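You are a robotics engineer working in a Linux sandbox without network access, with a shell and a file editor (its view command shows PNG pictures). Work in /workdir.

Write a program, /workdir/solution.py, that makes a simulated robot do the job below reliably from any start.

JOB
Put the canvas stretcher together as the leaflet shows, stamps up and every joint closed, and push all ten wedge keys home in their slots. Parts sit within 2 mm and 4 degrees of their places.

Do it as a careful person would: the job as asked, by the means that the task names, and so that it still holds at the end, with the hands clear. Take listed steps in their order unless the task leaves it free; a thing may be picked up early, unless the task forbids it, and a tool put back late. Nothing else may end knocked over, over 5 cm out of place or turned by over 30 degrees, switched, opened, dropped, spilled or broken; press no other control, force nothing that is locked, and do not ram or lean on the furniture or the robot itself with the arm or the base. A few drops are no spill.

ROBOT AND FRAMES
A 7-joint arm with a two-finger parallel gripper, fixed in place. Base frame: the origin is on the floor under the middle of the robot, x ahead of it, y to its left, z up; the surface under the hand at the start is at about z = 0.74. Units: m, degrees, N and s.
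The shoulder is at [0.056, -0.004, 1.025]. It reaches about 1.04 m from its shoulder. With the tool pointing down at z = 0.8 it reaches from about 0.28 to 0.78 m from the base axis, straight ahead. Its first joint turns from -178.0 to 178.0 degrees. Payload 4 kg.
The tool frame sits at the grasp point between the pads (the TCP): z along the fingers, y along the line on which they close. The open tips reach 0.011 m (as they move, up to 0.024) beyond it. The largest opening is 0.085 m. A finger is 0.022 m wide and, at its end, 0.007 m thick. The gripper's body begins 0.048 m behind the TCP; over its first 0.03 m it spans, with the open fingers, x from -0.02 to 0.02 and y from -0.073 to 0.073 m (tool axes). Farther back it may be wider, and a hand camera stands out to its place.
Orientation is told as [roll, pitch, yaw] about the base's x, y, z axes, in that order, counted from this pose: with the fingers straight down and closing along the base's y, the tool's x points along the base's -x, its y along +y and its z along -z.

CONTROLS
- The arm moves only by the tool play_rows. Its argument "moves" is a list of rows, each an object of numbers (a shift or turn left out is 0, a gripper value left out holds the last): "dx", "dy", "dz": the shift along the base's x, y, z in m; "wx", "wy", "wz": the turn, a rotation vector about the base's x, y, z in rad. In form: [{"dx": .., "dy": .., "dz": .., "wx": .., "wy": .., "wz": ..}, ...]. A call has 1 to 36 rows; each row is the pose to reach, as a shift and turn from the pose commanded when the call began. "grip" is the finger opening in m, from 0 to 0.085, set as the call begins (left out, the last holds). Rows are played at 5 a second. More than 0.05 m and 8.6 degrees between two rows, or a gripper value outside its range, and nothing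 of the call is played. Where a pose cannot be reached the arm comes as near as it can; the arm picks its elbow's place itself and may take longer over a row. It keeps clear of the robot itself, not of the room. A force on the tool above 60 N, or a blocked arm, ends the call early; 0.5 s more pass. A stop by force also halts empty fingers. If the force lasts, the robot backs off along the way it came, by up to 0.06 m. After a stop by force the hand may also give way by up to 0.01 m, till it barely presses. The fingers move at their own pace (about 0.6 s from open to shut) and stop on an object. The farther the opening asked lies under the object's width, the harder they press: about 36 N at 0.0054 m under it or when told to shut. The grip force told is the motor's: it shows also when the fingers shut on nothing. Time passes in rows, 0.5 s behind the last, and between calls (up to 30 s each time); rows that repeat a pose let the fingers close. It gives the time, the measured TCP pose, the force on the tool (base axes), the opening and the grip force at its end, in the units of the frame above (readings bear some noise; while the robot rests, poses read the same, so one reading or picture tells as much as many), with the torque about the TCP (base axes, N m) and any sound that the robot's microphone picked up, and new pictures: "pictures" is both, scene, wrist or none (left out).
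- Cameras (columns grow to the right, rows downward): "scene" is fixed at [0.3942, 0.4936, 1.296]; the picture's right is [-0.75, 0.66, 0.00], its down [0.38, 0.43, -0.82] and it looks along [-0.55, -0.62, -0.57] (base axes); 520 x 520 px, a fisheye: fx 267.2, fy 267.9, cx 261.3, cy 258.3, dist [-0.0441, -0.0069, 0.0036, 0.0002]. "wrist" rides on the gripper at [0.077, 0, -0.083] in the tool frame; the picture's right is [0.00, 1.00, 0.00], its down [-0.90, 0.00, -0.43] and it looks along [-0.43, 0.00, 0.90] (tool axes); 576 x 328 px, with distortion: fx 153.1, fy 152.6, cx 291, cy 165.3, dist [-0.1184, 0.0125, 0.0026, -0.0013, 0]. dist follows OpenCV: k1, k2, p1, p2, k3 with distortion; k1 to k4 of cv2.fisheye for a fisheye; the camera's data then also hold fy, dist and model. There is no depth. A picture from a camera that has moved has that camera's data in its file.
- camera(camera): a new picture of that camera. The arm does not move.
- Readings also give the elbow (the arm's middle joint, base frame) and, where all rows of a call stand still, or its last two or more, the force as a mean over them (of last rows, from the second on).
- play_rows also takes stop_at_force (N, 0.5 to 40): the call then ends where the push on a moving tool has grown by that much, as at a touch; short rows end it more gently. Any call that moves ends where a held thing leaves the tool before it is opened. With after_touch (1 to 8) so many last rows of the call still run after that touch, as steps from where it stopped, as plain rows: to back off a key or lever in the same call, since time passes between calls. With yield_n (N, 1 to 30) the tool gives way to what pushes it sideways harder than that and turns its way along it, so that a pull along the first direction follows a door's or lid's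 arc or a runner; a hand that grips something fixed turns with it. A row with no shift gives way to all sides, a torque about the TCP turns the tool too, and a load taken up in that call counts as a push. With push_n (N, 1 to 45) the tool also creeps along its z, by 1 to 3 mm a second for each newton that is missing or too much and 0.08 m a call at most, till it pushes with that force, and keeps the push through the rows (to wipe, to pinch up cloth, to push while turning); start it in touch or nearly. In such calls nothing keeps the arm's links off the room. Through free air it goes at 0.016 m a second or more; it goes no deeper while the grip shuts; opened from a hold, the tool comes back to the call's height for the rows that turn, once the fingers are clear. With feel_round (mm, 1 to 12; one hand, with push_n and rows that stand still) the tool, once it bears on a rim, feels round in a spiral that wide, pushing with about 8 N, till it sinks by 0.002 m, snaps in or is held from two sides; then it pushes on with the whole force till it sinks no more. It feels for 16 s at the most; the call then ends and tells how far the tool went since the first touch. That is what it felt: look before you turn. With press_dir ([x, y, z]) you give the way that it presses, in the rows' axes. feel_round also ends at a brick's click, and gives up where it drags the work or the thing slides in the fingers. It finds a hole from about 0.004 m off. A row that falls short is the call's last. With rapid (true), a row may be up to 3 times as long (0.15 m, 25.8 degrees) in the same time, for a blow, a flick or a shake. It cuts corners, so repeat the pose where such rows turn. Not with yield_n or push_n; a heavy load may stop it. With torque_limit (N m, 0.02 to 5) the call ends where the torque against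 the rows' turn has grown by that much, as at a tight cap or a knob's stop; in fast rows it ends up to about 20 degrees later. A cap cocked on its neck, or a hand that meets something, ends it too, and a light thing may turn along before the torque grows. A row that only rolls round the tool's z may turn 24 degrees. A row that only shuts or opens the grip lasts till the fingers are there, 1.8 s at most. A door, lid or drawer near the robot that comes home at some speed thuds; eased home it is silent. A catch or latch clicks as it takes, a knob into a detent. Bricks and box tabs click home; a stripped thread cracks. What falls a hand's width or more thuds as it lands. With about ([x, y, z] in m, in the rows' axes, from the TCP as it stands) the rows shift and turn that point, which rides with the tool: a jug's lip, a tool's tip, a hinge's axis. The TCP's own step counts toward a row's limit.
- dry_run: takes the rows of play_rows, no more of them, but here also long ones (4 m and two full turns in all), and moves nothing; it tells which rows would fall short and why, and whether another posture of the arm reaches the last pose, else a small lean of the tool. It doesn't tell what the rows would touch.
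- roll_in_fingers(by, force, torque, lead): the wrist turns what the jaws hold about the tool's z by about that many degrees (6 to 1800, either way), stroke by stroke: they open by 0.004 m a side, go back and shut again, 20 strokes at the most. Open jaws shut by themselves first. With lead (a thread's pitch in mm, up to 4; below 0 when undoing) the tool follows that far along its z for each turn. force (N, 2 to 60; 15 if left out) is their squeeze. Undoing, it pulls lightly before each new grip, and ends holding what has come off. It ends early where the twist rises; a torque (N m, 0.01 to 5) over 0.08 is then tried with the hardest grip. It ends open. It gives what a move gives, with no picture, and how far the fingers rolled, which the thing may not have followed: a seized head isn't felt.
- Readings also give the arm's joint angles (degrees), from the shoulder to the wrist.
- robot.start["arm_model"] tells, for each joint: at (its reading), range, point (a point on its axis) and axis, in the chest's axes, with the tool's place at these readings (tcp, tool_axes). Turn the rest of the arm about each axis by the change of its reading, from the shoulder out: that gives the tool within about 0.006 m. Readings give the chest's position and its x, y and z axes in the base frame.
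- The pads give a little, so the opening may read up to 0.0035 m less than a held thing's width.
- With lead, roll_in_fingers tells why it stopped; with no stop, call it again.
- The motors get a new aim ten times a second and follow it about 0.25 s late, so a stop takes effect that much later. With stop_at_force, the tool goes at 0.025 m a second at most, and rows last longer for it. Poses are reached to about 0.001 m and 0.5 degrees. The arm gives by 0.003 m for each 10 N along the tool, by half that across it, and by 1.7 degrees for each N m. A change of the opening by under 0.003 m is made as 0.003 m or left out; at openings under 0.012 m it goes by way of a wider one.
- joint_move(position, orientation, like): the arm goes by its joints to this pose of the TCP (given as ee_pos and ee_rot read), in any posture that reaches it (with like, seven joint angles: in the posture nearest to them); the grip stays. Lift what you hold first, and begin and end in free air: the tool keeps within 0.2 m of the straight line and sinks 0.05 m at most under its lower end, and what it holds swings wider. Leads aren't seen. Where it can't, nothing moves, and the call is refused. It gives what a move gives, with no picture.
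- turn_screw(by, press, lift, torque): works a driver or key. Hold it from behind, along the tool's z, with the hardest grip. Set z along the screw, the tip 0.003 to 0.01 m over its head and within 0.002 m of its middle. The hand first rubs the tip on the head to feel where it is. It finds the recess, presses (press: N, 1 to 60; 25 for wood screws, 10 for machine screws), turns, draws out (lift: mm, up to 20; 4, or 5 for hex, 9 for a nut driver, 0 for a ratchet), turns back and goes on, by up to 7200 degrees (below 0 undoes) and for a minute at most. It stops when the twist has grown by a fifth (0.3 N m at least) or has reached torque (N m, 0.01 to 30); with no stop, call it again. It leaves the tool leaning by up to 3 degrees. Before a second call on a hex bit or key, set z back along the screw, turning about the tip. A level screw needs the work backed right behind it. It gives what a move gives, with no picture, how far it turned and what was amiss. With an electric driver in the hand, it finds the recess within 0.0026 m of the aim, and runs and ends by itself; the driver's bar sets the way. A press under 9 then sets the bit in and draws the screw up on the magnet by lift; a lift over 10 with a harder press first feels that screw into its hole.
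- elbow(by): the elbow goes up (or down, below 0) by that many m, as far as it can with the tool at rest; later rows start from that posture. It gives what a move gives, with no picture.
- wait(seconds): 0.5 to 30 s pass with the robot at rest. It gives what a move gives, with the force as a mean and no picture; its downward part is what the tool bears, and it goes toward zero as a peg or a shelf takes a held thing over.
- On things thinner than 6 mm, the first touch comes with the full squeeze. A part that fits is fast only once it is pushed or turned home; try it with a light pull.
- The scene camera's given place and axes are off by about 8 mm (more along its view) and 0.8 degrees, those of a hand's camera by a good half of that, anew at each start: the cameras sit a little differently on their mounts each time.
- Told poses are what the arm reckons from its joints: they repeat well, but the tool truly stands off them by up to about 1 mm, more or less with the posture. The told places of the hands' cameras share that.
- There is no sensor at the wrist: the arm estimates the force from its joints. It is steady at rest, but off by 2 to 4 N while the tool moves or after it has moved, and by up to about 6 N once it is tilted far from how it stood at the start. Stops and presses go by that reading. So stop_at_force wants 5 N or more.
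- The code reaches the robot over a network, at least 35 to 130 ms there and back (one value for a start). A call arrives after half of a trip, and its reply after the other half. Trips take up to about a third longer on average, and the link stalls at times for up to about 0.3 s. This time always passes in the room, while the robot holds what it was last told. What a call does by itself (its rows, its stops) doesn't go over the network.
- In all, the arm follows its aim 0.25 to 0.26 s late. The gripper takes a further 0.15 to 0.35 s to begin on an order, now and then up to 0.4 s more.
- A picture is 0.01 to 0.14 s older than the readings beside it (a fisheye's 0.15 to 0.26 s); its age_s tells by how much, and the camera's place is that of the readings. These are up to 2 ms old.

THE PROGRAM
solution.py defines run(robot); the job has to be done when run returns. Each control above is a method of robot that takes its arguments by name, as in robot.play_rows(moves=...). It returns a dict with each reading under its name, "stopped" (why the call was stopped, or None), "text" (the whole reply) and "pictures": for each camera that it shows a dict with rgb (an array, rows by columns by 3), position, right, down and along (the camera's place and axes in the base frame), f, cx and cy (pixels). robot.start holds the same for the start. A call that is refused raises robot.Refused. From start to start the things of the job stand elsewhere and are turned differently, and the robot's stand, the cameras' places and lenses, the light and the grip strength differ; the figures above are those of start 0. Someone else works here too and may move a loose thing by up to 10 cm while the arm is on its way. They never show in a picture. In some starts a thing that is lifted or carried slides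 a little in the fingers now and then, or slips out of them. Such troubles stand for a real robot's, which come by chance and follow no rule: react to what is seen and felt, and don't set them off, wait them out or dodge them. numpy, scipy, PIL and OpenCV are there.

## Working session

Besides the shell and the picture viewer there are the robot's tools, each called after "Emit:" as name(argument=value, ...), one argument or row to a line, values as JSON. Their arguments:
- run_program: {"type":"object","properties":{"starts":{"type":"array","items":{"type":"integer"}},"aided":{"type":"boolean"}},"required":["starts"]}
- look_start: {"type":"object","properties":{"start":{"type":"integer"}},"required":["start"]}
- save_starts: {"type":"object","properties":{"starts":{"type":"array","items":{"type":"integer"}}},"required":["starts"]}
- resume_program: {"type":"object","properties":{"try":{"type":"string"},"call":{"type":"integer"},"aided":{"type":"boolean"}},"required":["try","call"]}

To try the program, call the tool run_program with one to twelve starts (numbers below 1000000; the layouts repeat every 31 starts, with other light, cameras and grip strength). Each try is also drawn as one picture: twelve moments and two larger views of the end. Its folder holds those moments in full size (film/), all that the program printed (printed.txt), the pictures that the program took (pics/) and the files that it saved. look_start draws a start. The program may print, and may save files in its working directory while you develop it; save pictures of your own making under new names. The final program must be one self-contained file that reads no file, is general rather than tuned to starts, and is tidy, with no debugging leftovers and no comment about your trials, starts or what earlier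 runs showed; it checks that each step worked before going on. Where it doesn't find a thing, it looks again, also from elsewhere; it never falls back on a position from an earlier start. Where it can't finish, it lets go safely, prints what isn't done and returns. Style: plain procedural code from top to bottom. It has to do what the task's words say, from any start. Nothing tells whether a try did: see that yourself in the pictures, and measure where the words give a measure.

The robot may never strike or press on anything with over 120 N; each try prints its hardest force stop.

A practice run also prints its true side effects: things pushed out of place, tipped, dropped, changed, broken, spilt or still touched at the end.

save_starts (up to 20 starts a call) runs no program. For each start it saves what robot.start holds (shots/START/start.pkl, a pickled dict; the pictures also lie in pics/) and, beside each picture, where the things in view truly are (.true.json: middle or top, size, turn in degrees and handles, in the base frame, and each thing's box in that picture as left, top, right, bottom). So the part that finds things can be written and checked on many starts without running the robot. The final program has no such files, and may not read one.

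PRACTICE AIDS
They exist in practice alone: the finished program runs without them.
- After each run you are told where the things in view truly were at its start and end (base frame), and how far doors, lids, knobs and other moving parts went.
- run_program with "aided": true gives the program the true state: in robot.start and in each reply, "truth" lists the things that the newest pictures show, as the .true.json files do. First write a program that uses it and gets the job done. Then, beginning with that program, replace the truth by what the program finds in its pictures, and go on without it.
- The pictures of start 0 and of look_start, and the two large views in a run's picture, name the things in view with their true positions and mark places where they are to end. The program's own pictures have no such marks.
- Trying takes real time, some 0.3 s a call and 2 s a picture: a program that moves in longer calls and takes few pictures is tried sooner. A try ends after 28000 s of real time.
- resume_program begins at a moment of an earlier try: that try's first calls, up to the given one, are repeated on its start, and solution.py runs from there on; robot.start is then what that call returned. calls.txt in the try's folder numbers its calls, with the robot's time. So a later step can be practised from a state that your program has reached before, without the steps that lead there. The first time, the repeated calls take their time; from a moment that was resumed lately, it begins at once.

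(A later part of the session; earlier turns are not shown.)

View /workdir/v/w.png

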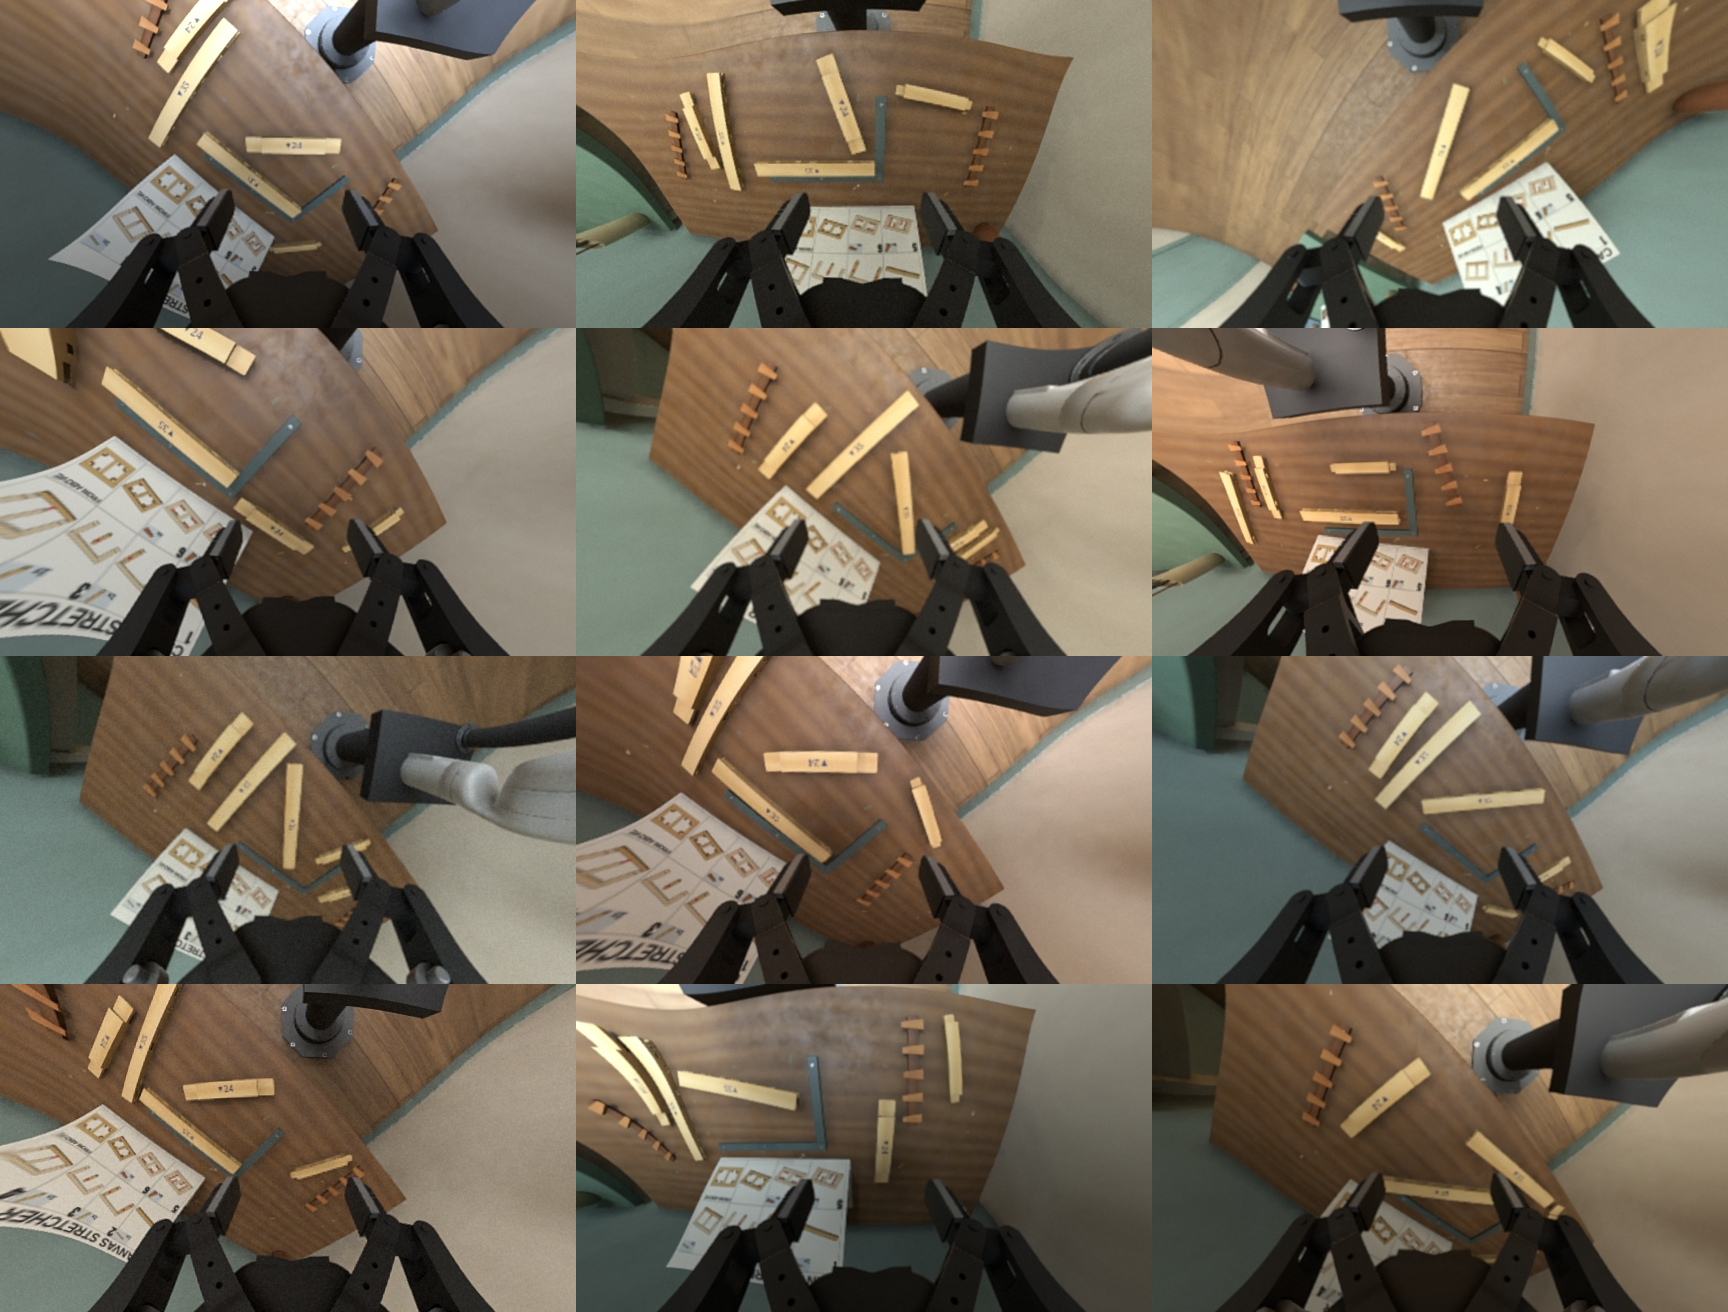

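View /workdir/v/s.png

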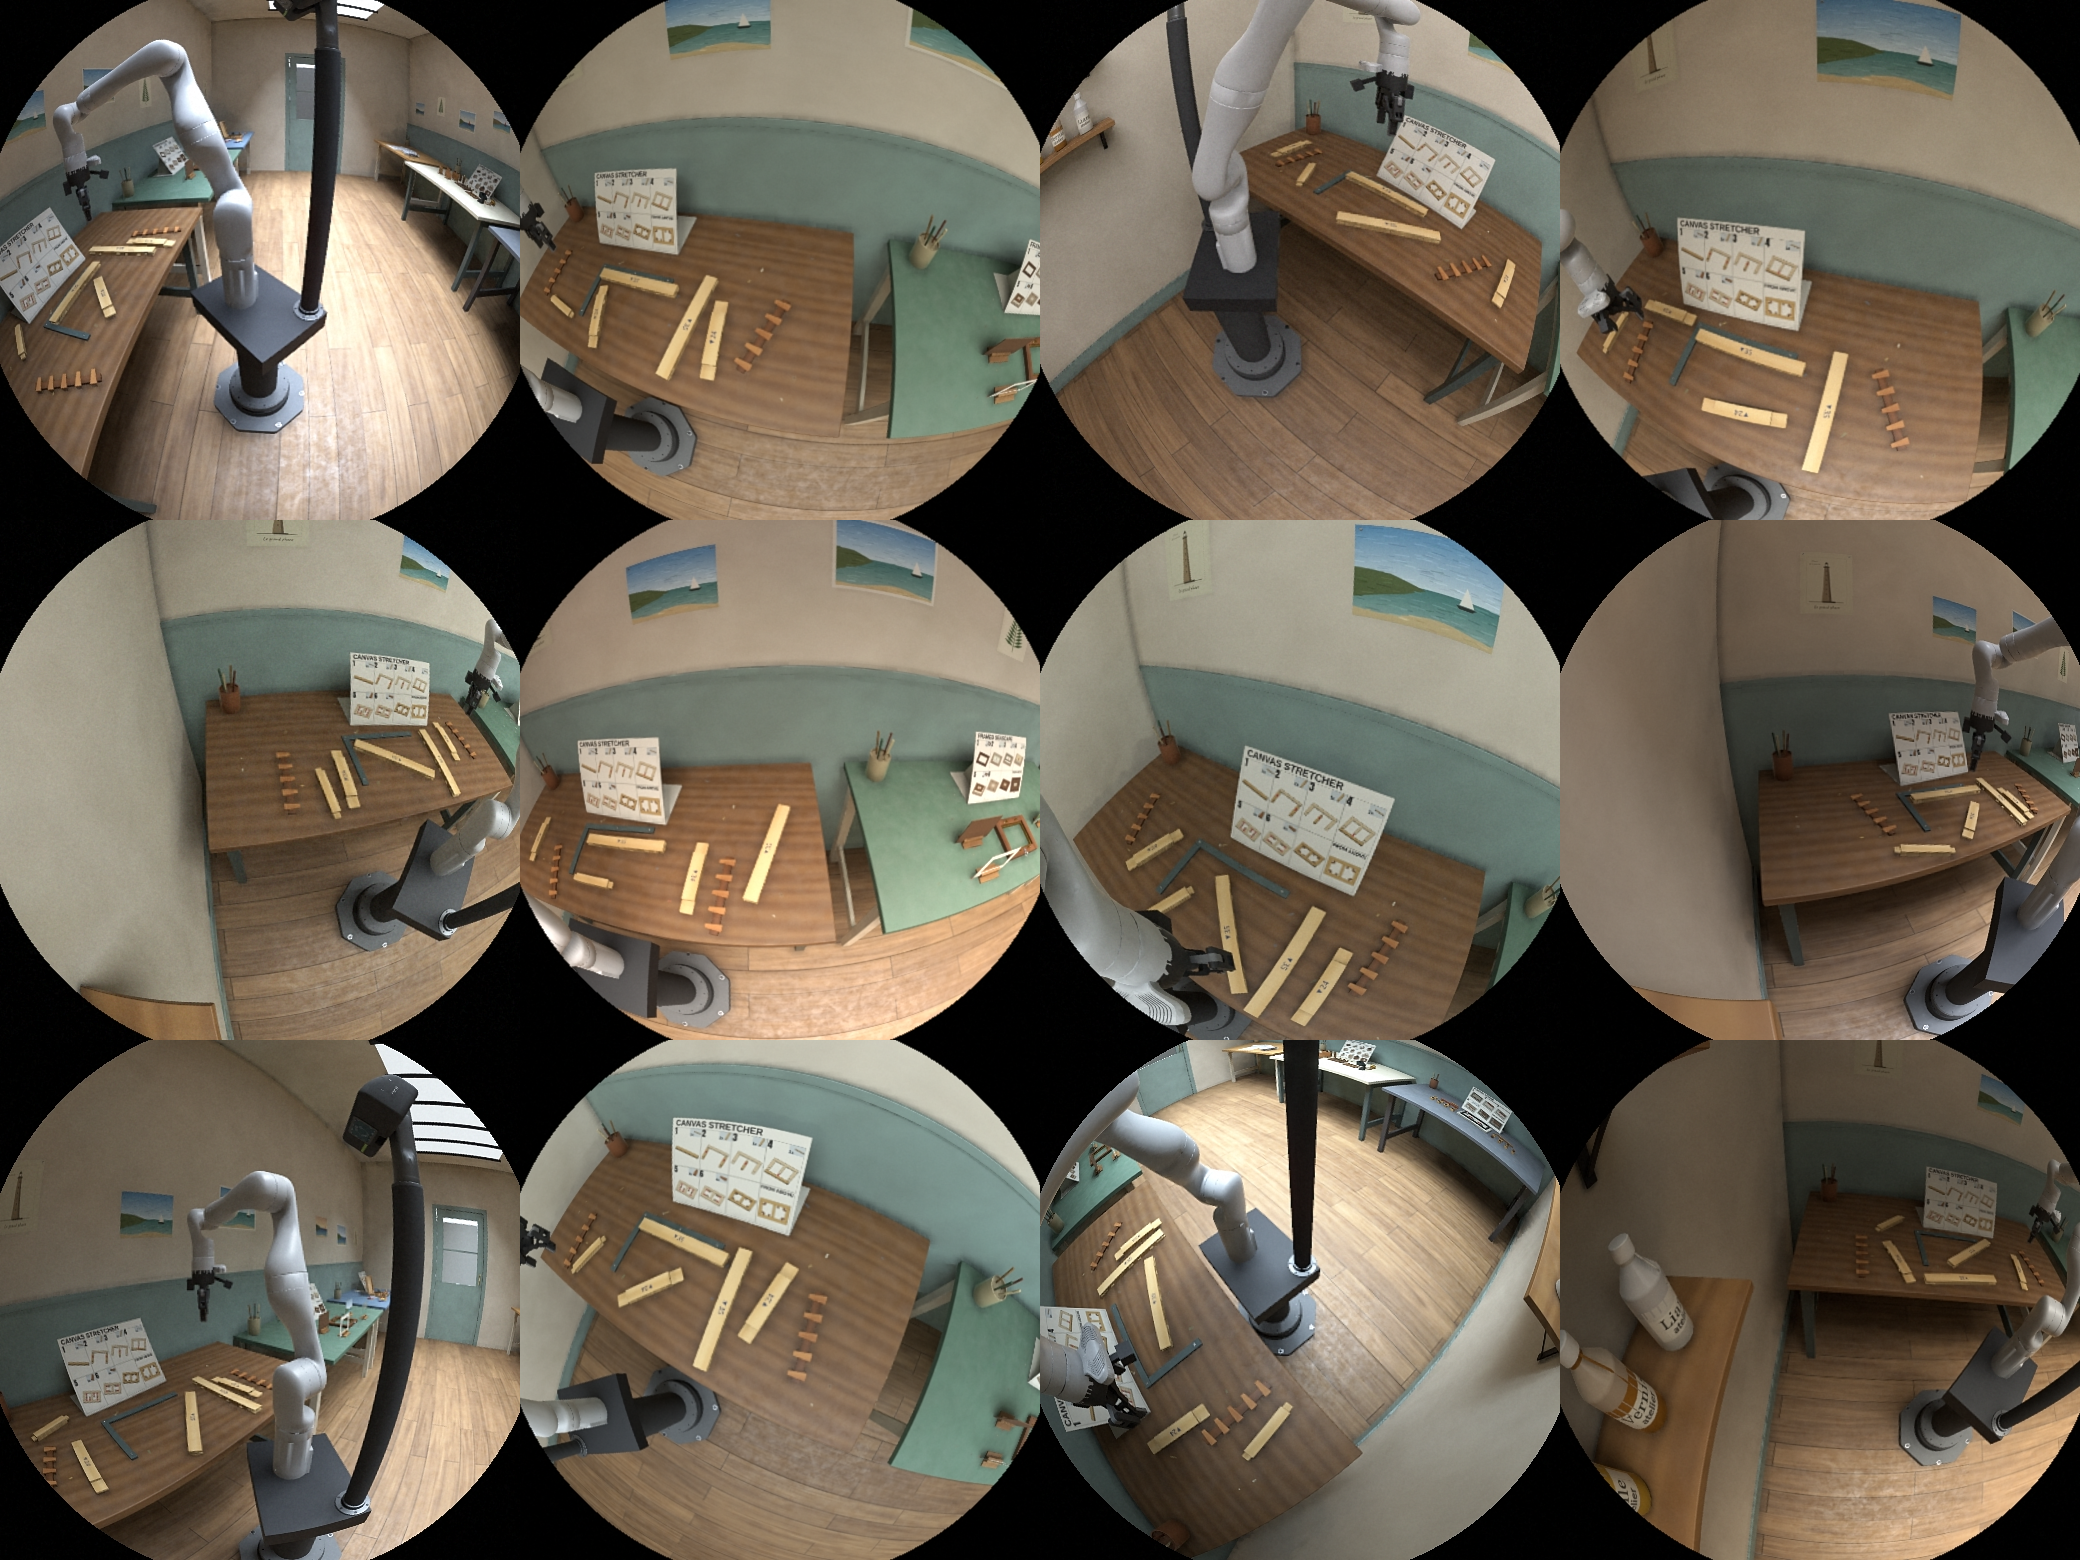

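View /workdir/v/w0.png

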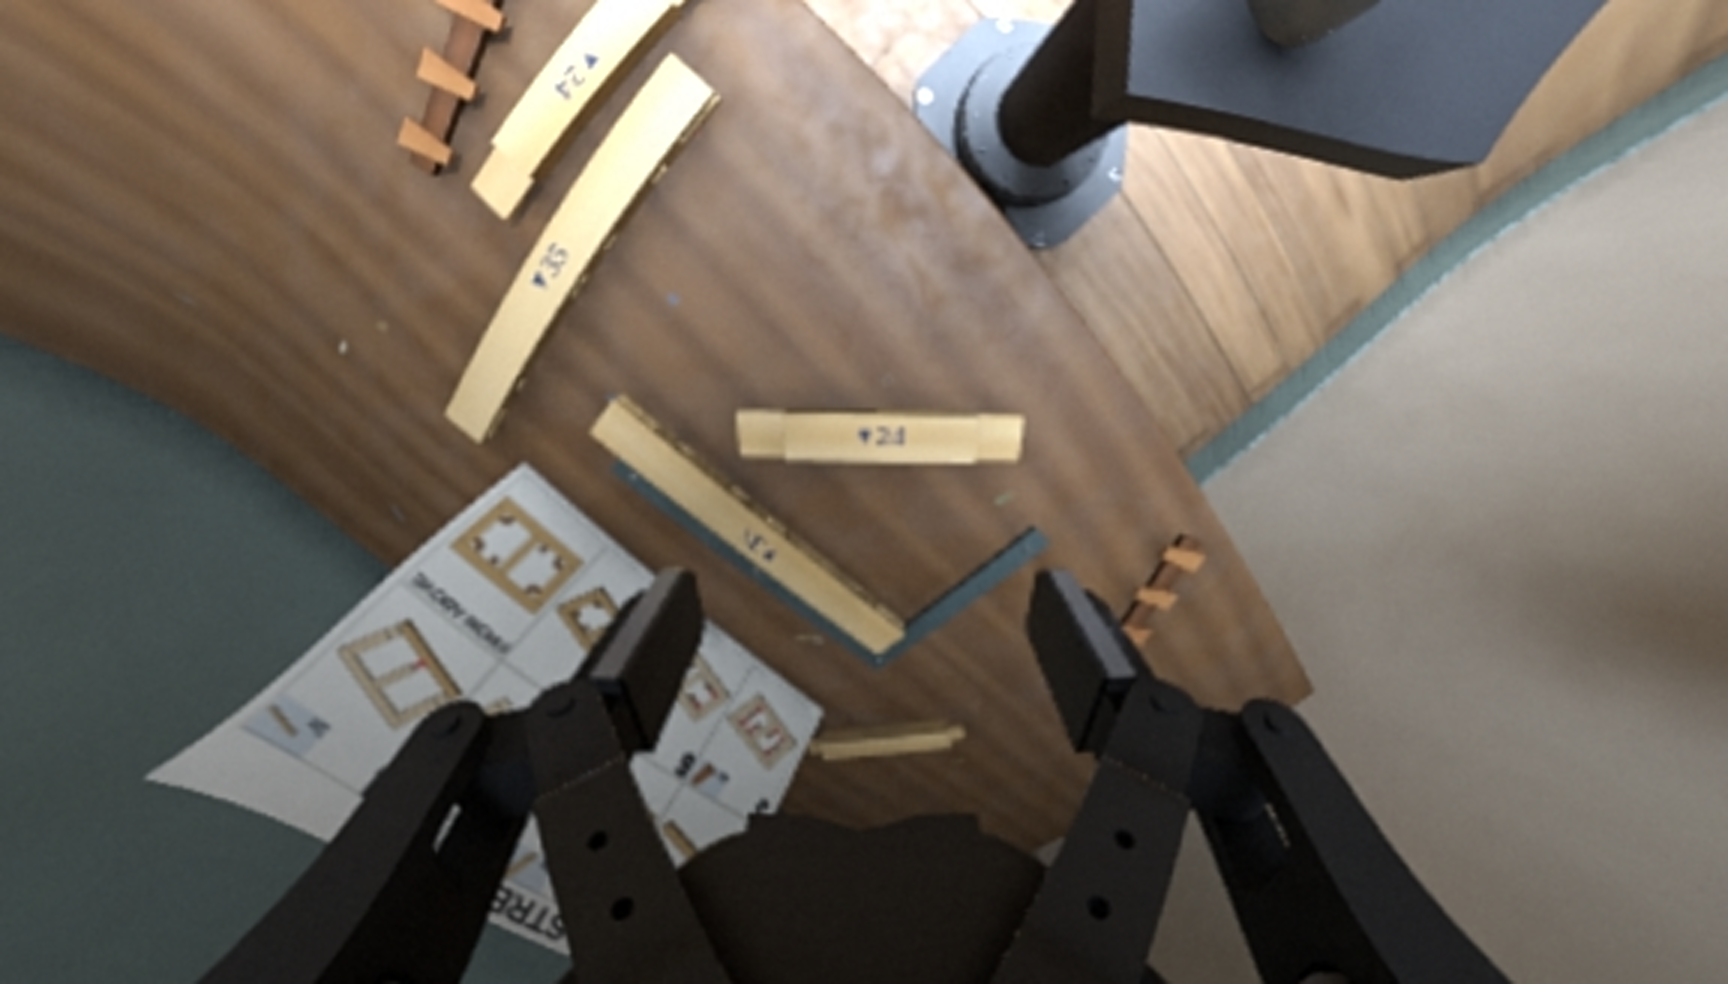

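```bash
cd /workdir; cat > base.py <<'EOF'
import numpy as np, cv2, pickle
from scipy.spatial.transform import Rotation as Rot
R0=np.diag([-1.,1.,-1.])
def tool_R(rot): return Rot.from_euler('xyz',rot,degrees=True).as_matrix()@R0
def rot_of(R): return Rot.from_matrix(R@R0.T).as_euler('xyz',degrees=True)
class Arm:
    def __init__(s,robot):
        s.r=robot; s.last=robot.start; s.p=np.array(robot.start['ee_pos'],float); s.R=tool_R(robot.start['ee_rot']); s.n=0
    def go(s,p,R=None,step=0.045,**kw):
        p=np.array(p,float); R=s.R if R is None else R
        rv=Rot.from_matrix(R@s.R.T).as_rotvec(); d=p-s.p
        n=int(max(1,np.ceil(np.linalg.norm(d)/step),np.ceil(np.degrees(np.linalg.norm(rv))/8)))
        rows=[dict(zip(('dx','dy','dz','wx','wy','wz'),map(float,np.r_[d,rv]*(i+1)/n))) for i in range(n)]
        s.last=s.r.play_rows(moves=rows,**kw); s.p=p; s.R=R
        print('go',p.round(4),rot_of(R).round(1),'->',s.last['ee_pos'],s.last['ee_rot'],s.last['stopped'],s.last['joint angles'])
        return s.last
    def shot(s,name,cam='wrist'):
        o=s.r.camera(camera=cam)
        pickle.dump(o,open(f'{name}.pkl','wb'))
        return o
EOF
cat base.py > solution.py; cat >> solution.py <<'EOF'
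def run(robot):
    a=Arm(robot)
    print(robot.start.get('truth'))
    # leaflet at 0.81,0.028
    a.go([0.5,0.028,1.0],tool_R([0,-40,0]),pictures='wrist')
    print(a.last['text'])
    a.go([0.66,0.028,0.90],tool_R([0,-40,0]),pictures='wrist')
    for z,x in ((0.93,0.745),(0.83,0.70)):
        for y in (0.18,0.08,-0.02,-0.12):
            a.go([x,y,z],tool_R([0,-40,0]),pictures='wrist')
    a.go([0.5,0.028,1.0],tool_R([0,0,0]),pictures='both')
EOF
```

```text
(no output)
```

Emit:
run_program(
  starts=[1],
  aided=true,
)

```text
start 1: the program ran to its end; ended at 20 s after 11 calls; force stops 0; side effects: none; picture: runs/002_start1/film.png
truly, at the start (base frame, m): short stretcher bar middle [0.407, 0.026, 0.75], turned 18.0 degrees; short stretcher bar middle [0.449, -0.415, 0.75], turned 6.0 degrees; crossbar middle [0.38, 0.249, 0.75], turned -98.0 degrees; long stretcher bar middle [0.469, -0.324, 0.75], turned 172.0 degrees; wedge key middle [0.413, 0.407, 0.751], turned 180.0 degrees; wedge key middle [0.396, -0.511, 0.751], turned -20.0 degrees; wedge key middle [0.465, 0.407, 0.751], turned 180.0 degrees; wedge key middle [0.445, -0.528, 0.751], turned -20.0 degrees; wedge key middle [0.517, 0.407, 0.751], turned 180.0 degrees; wedge key middle [0.494, -0.546, 0.751], turned -20.0 degrees; wedge key middle [0.569, 0.407, 0.751], turned 180.0 degrees; wedge key middle [0.543, -0.564, 0.751], turned -20.0 degrees; wedge key middle [0.621, 0.407, 0.751], turned 180.0 degrees; wedge key middle [0.591, -0.581, 0.751], turned -20.0 degrees; long stretcher bar middle [0.57, -0.07, 0.75], turned -90.0 degrees; leaflet middle [0.81, 0.028, 0.873], turned -89.0 degrees
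truly, at the end (base frame, m): short stretcher bar middle [0.407, 0.026, 0.75], turned 18.0 degrees; short stretcher bar middle [0.449, -0.415, 0.75], turned 6.0 degrees; crossbar middle [0.38, 0.249, 0.75], turned -98.0 degrees; long stretcher bar middle [0.469, -0.324, 0.75], turned 172.0 degrees; wedge key middle [0.413, 0.407, 0.751], turned 180.0 degrees; wedge key middle [0.396, -0.511, 0.751], turned -20.0 degrees; wedge key middle [0.465, 0.407, 0.751], turned 180.0 degrees; wedge key middle [0.445, -0.528, 0.751], turned -20.0 degrees; wedge key middle [0.517, 0.407, 0.751], turned 180.0 degrees; wedge key middle [0.494, -0.546, 0.751], turned -20.0 degrees; wedge key middle [0.569, 0.407, 0.751], turned 180.0 degrees; wedge key middle [0.543, -0.564, 0.751], turned -20.0 degrees; wedge key middle [0.621, 0.407, 0.751], turned 180.0 degrees; wedge key middle [0.591, -0.581, 0.751], turned -20.0 degrees; long stretcher bar middle [0.57, -0.07, 0.75], turned -90.0 degrees; leaflet middle [0.81, 0.028, 0.873], turned -89.0 degrees
.754]}, {'name': 'wedge key', 'centre': [0.621, 0.407, 0.751], 'size': [0.022, 0.048, 0.005], 'yaw': 180.0, 'tilt': 0, 'foot_top_z': [0.749, 0.754]}, {'name': 'wedge key', 'centre': [0.591, -0.581, 0.751], 'size': [0.022, 0.048, 0.005], 'yaw': -20.0, 'tilt': 0, 'foot_top_z': [0.749, 0.754]}, {'name': 'long stretcher bar', 'centre': [0.57, -0.07, 0.75], 'size': [0.35, 0.04, 0.02], 'yaw': -90.0, 'tilt': 0, 'foot_top_z': [0.74, 0.76]}, {'name': 'leaflet', 'centre': [0.81, 0.028, 0.873], 'size': [0.42, 0.193, 0.265], 'yaw': -89.0, 'tilt': 0, 'foot_top_z': [0.74, 1.005]}]
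go [0.5   0.028 1.   ] [  0. -40.   0.] -> [0.4995, 0.0283, 0.9998] [0.3, -40.1, -0.1] None [-56.6, 5.7, -65.8, 129.3, 50.1, 12.6, 126.9]
clock: 2.0
ee_pos: [0.4995, 0.0283, 0.9998]
ee_rot: [0.3, -40.1, -0.1]
contact_force: [-1.3, 1.0, -2.1]
moment: [-0.08, 0.07, -0.05]
opening: 0.0853
grasp_force: 0.0
joint angles: [-56.6, 5.7, -65.8, 129.3, 50.1, 12.6, 126.9]
elbow: [0.0721, -0.0349, 1.4439]
joints allow a turn about the tool's z of: [320.0, -70.0]
chest position: [-0.0001, 0.0, 1.0246]
chest axes: [[1.0, 0.0, 0.0], [0.0, 1.0, 0.0], [0.0, 0.0, 1.0]]
go [0.66  0.028 0.9  ] [  0. -40.   0.] -> [0.6601, 0.0282, 0.8996] [0.1, -40.0, -0.1] None [-20.0, 35.5, -34.3, 111.6, 102.5, 20.7, 82.5]
go [0.745 0.18  0.93 ] [  0. -40.   0.] -> [0.7447, 0.181, 0.9299] [0.1, -39.9, 0.0] None [-1.5, 45.2, -38.5, 86.1, 77.1, 38.4, 103.6]
go [0.745 0.08  0.93 ] [  0. -40.   0.] -> [0.7441, 0.0802, 0.9298] [0.3, -40.1, 0.0] None [-14.8, 42.9, -40.0, 92.0, 77.7, 30.6, 109.6]
go [ 0.745 -0.02   0.93 ] [  0. -40.   0.] -> [0.745, -0.0188, 0.9305] [0.1, -40.1, 0.0] None [-27.9, 43.1, -42.5, 93.0, 73.4, 25.4, 122.7]
go [ 0.745 -0.12   0.93 ] [  0. -40.   0.] -> [0.7446, -0.1194, 0.9306] [0.2, -40.1, -0.2] None [-42.1, 47.3, -49.5, 90.0, 66.7, 25.2, 141.1]
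go [0.7  0.18 0.83] [  0. -40.   0.] -> [0.7005, 0.1791, 0.8299] [0.1, -40.0, 0.0] None [3.3, 49.2, -29.8, 99.4, 103.2, 32.8, 71.4]
go [0.7  0.08 0.83] [  0. -40.   0.] -> [0.7008, 0.081, 0.8303] [0.1, -40.0, 0.0] None [-8.3, 46.7, -28.5, 105.1, 114.6, 25.4, 67.7]
go [ 0.7  -0.02  0.83] [  0. -40.   0.] -> [0.6995, -0.0195, 0.8302] [0.2, -40.0, -0.1] None [-21.8, 46.2, -28.9, 106.7, 125.2, 18.2, 67.4]
go [ 0.7  -0.12  0.83] [  0. -40.   0.] -> [0.6998, -0.1194, 0.8301] [0.2, -40.0, -0.1] None [-33.5, 47.2, -28.1, 103.5, 131.6, 9.3, 71.2]
go [0.5   0.028 1.   ] [0. 0. 0.] -> [0.4996, 0.0291, 1.0005] [-0.2, -0.3, -0.1] None [33.9, 23.3, 43.6, 91.5, 163.4, -71.5, 12.4]
```

```bash
cd /workdir; ls -R runs/002_start1; python3 -c "
import cv2,numpy as np,glob
fs=sorted(glob.glob('runs/002_start1/pics/*wrist.png'))
ims=[cv2.imread(f) for f in fs][:12]
while len(ims)<12: ims.append(ims[0]*0)
cv2.imwrite('v/w.png',np.vstack([np.hstack(ims[i*3:i*3+3]) for i in range(4)]))
"
```

```text
runs/002_start1:
calls.txt
film
film.png
pics
printed.txt
solution.py

runs/002_start1/film:
00_0s.png
01_0s.png
02_6s.png
03_6s.png
04_6s.png
05_13s.png
06_13s.png
07_20s.png
08_20s.png
09_20s.png
10_20s.png
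11_20s.png

runs/002_start1/pics:
000_scene.json
000_scene.png
000_wrist.json
000_wrist.png
001_wrist.json
001_wrist.png
002_wrist.json
002_wrist.png
003_wrist.json
003_wrist.png
005_wrist.json
005_wrist.png
006_wrist.json
006_wrist.png
007_wrist.json
007_wrist.png
008_wrist.json
008_wrist.png
010_wrist.json
010_wrist.png
011_wrist.json
011_wrist.png
012_wrist.json
012_wrist.png
013_scene.json
013_scene.png
013_wrist.json
013_wrist.png
```

View /workdir/v/w.png

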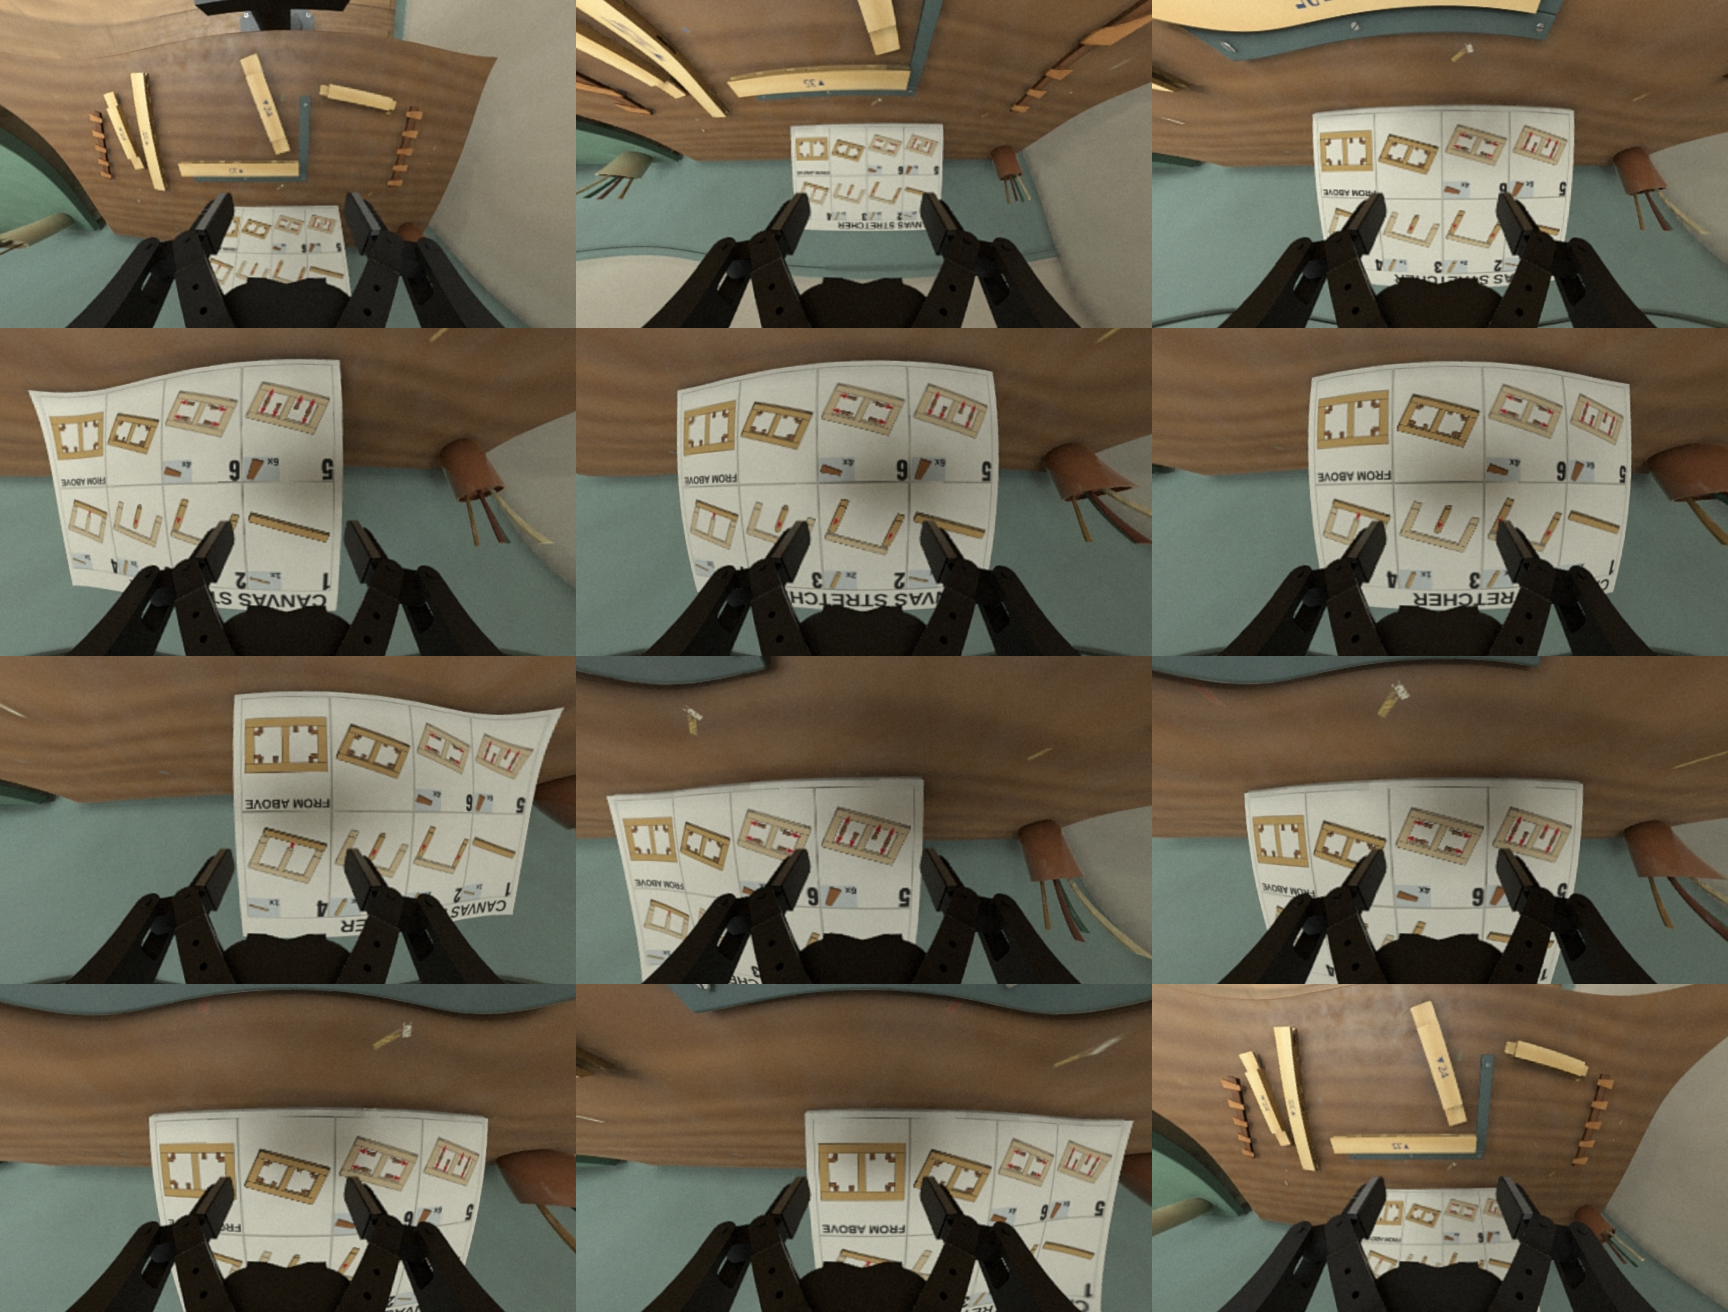

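View /workdir/runs/002_start1/film.png

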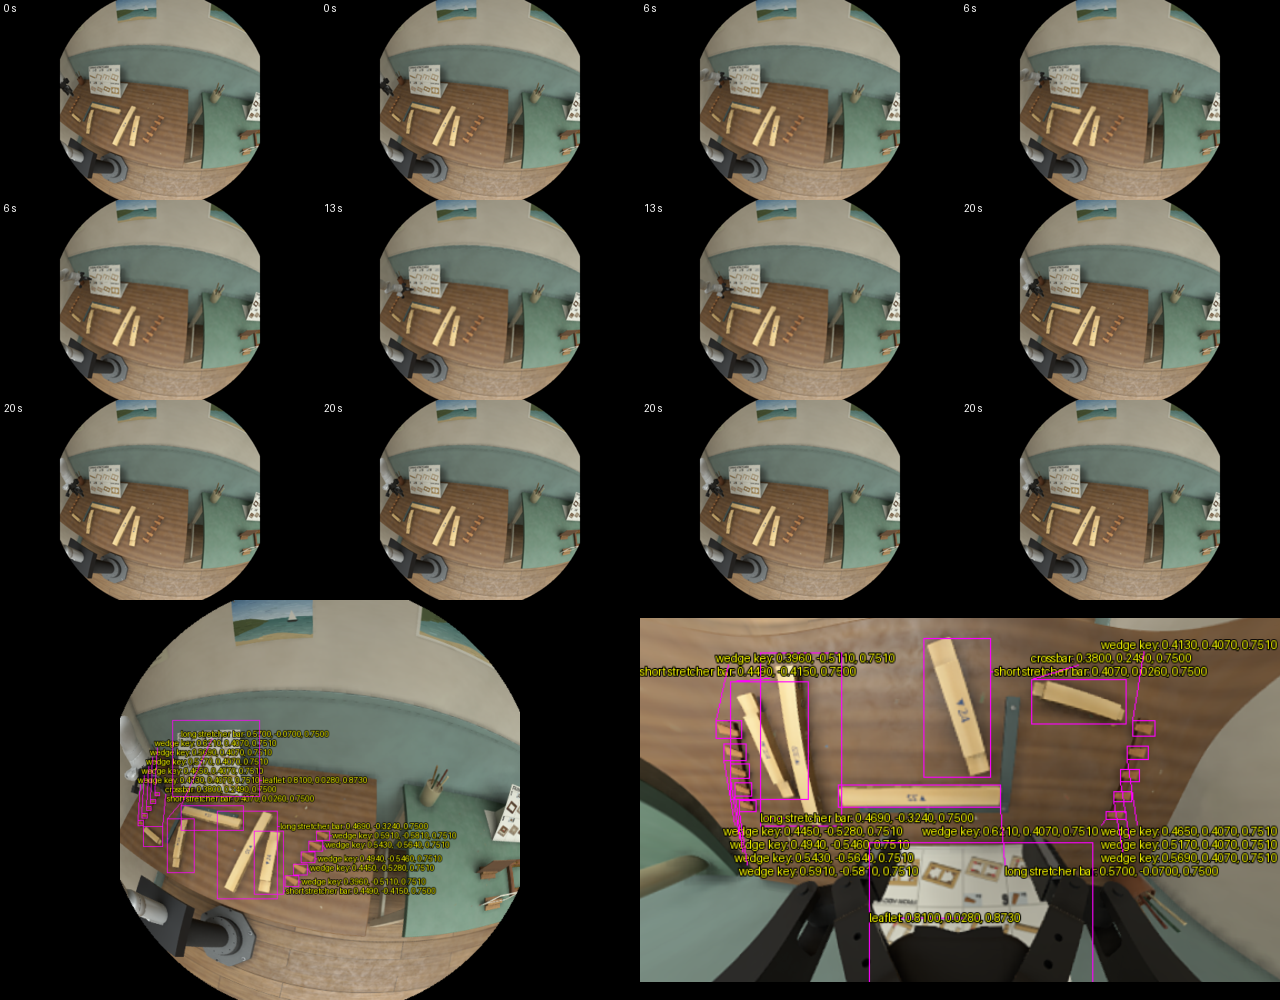

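```bash
cd /workdir; cat > vis.py <<'EOF'
import numpy as np, cv2, json, glob
def load(f):
    c=json.load(open(f.replace('.png','.json')))
    c={k:(np.array(v,float) if isinstance(v,list) else v) for k,v in c.items()}
    c['rgb']=cv2.imread(f)[:,:,::-1].copy()
    return c
def project(c,P):
    P=np.asarray(P,float)
    d=P-c['position']; X=d@c['right']; Y=d@c['down']; Z=d@c['along']
    k=c['dist']
    if c['model']=='fisheye':
        r=np.hypot(X,Y); th=np.arctan2(r,Z); t2=th*th
        td=th*(1+t2*(k[0]+t2*(k[1]+t2*(k[2]+t2*k[3]))))
        s=td/np.maximum(r,1e-9); x=X*s; y=Y*s; ok=th<1.3
    else:
        ok=Z>1e-3; Z=np.maximum(Z,1e-3); a=X/Z; b=Y/Z; r2=a*a+b*b
        ok&=r2<9
        g=1+r2*(k[0]+r2*(k[1]+r2*k[4]))
        x=a*g+2*k[2]*a*b+k[3]*(r2+2*a*a); y=b*g+k[2]*(r2+2*b*b)+2*k[3]*a*b
    u=c['f']*x+c['cx']; v=c['fy']*y+c['cy']
    return np.stack([np.where(ok,u,-1e4),np.where(ok,v,-1e4)],-1)
def rect(c,o,ex,ey,w,h,res,interp=cv2.INTER_CUBIC):
    u,v=np.meshgrid((np.arange(w)-w/2)*res,(np.arange(h)-h/2)*res)
    P=np.array(o)+u[...,None]*np.array(ex)+v[...,None]*np.array(ey)
    m=project(c,P).astype(np.float32)
    return cv2.remap(c['rgb'],m[...,0],m[...,1],interp)
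def save(f,im): cv2.imwrite(f,np.ascontiguousarray(im[:,:,::-1]))
EOF
python3 -c "
from vis import *
for n,i in (('a',3),('b',6),('c',7)):
    c=load(f'runs/002_start1/pics/{i:03d}_wrist.png')
    t=np.radians(20)
    im=rect(c,[0.785,0.028,0.873],[0,-1,0],[-np.sin(t),0,-np.cos(t)],1500,1000,0.0003)
    save(f'v/l{n}.png',im)
"
```

```text
(no output)
```

View /workdir/v/la.png

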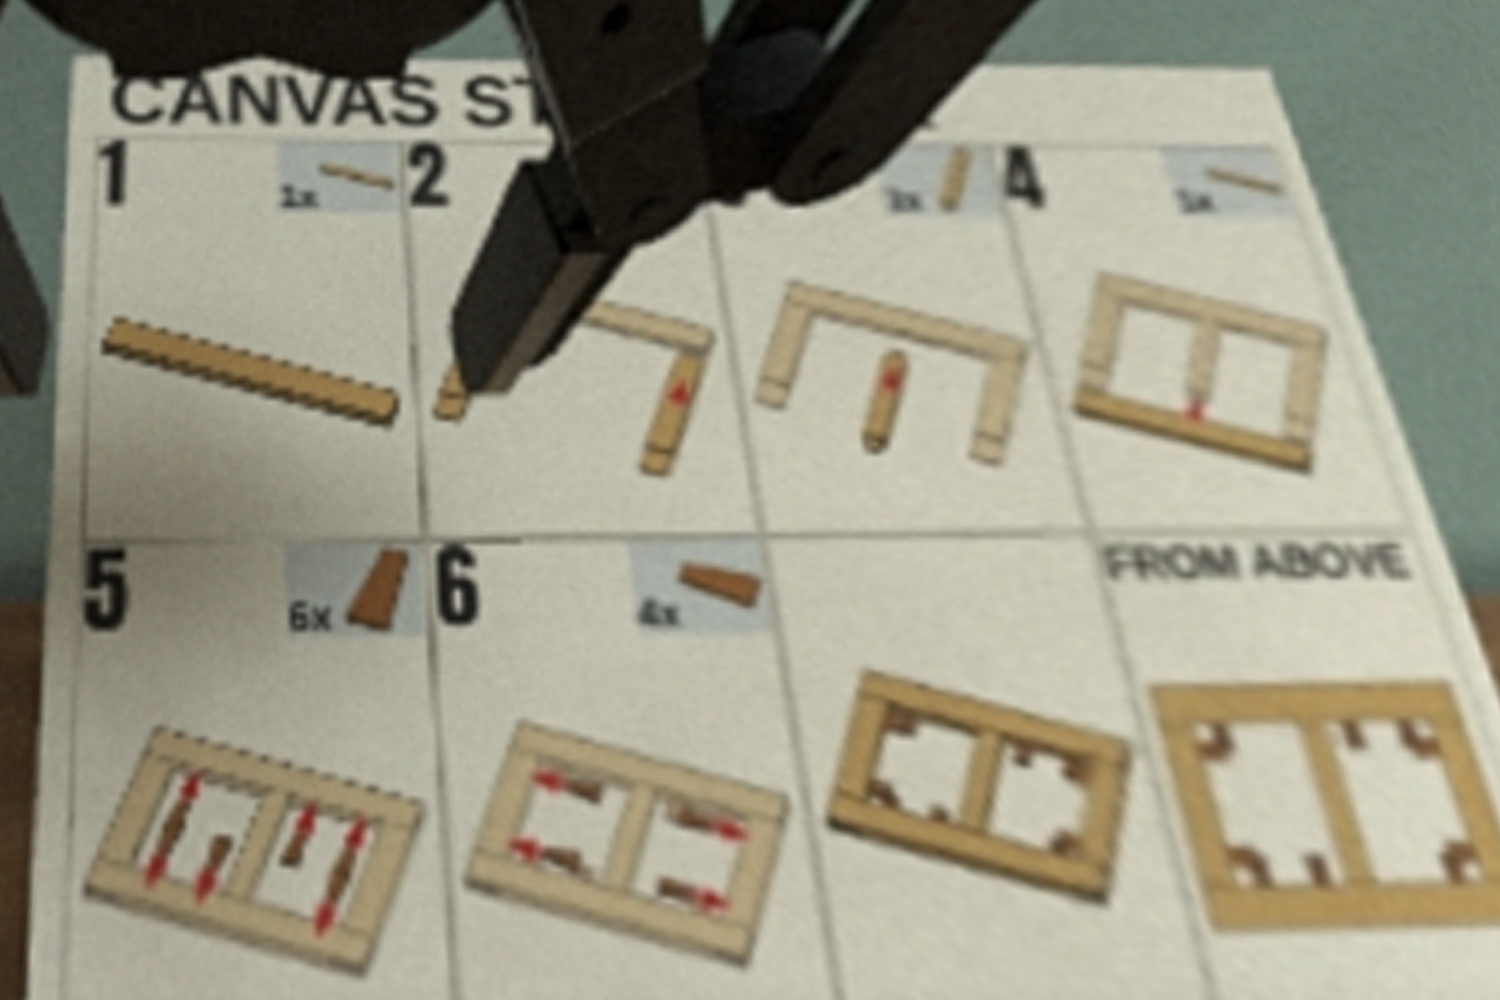

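View /workdir/v/lc.png

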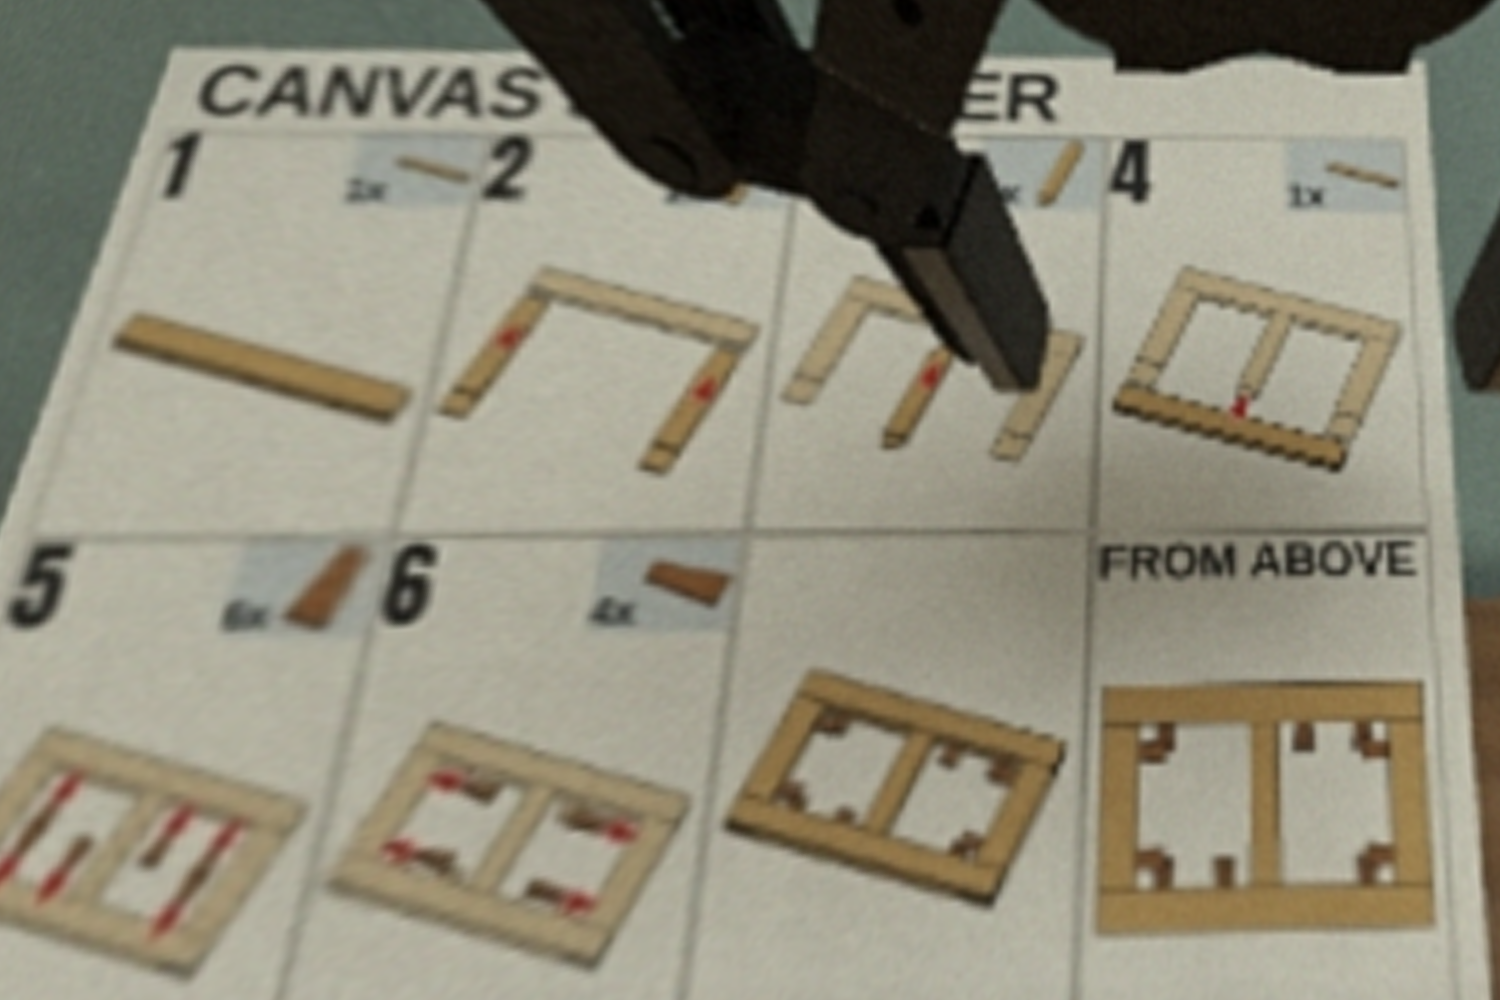

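```bash
cd /workdir; cat base.py > solution.py; cat >> solution.py <<'EOF'
CAM=np.array([0.077,0,-0.083])
def run(robot):
    a=Arm(robot)
    def view(c,yaw,tilt,up=True):
        R=tool_R([0,-tilt,yaw]); p=np.array(c)-R@CAM
        if up:
            a.go([a.p[0],a.p[1],0.88]); a.go([p[0],p[1],0.88],R)
        a.go(p,R,pictures='wrist')
    a.go([0.45,0.0,0.95],tool_R([0,0,0]))
    # top views
    view([0.52,-0.18,0.865],0,0)
    view([0.52,-0.07,0.865],0,0,False)
    view([0.52,0.05,0.865],0,0,False)
    view([0.37,0.026,0.865],0,0,False)
    view([0.35,0.249,0.865],0,0,False)
    view([0.45,0.407,0.865],0,0,False)
    view([0.55,0.407,0.865],0,0,False)
    # low views of long bar
    view([0.50,-0.22,0.785],0,40)
    view([0.50,-0.19,0.785],0,40,False)
    view([0.50,-0.11,0.785],0,40,False)
    view([0.50,-0.07,0.785],0,40,False)
    view([0.50,-0.03,0.785],0,40,False)
    view([0.50,0.05,0.81],0,40)
    # crossbar
    view([0.33,0.16,0.785],0,40)
    # keys
    view([0.365,0.407,0.785],0,40)
    # short bar, from its right side
    view([0.407+0.07*0.31+0.06*0.95,0.026-0.07*0.95+0.06*0.31,0.785],108,40)
    view([0.407+0.07*0.31-0.06*0.95,0.026-0.07*0.95-0.06*0.31,0.785],108,40,False)
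    a.go([a.p[0],a.p[1],0.95]); a.go([0.4,0.1,0.95],tool_R([0,0,0]))
    view([0.407-0.07*0.31-0.06*0.95,0.026+0.07*0.95-0.06*0.31,0.795],-72,40)
    a.go([a.p[0],a.p[1],0.95])
EOF
```

```text
(no output)
```

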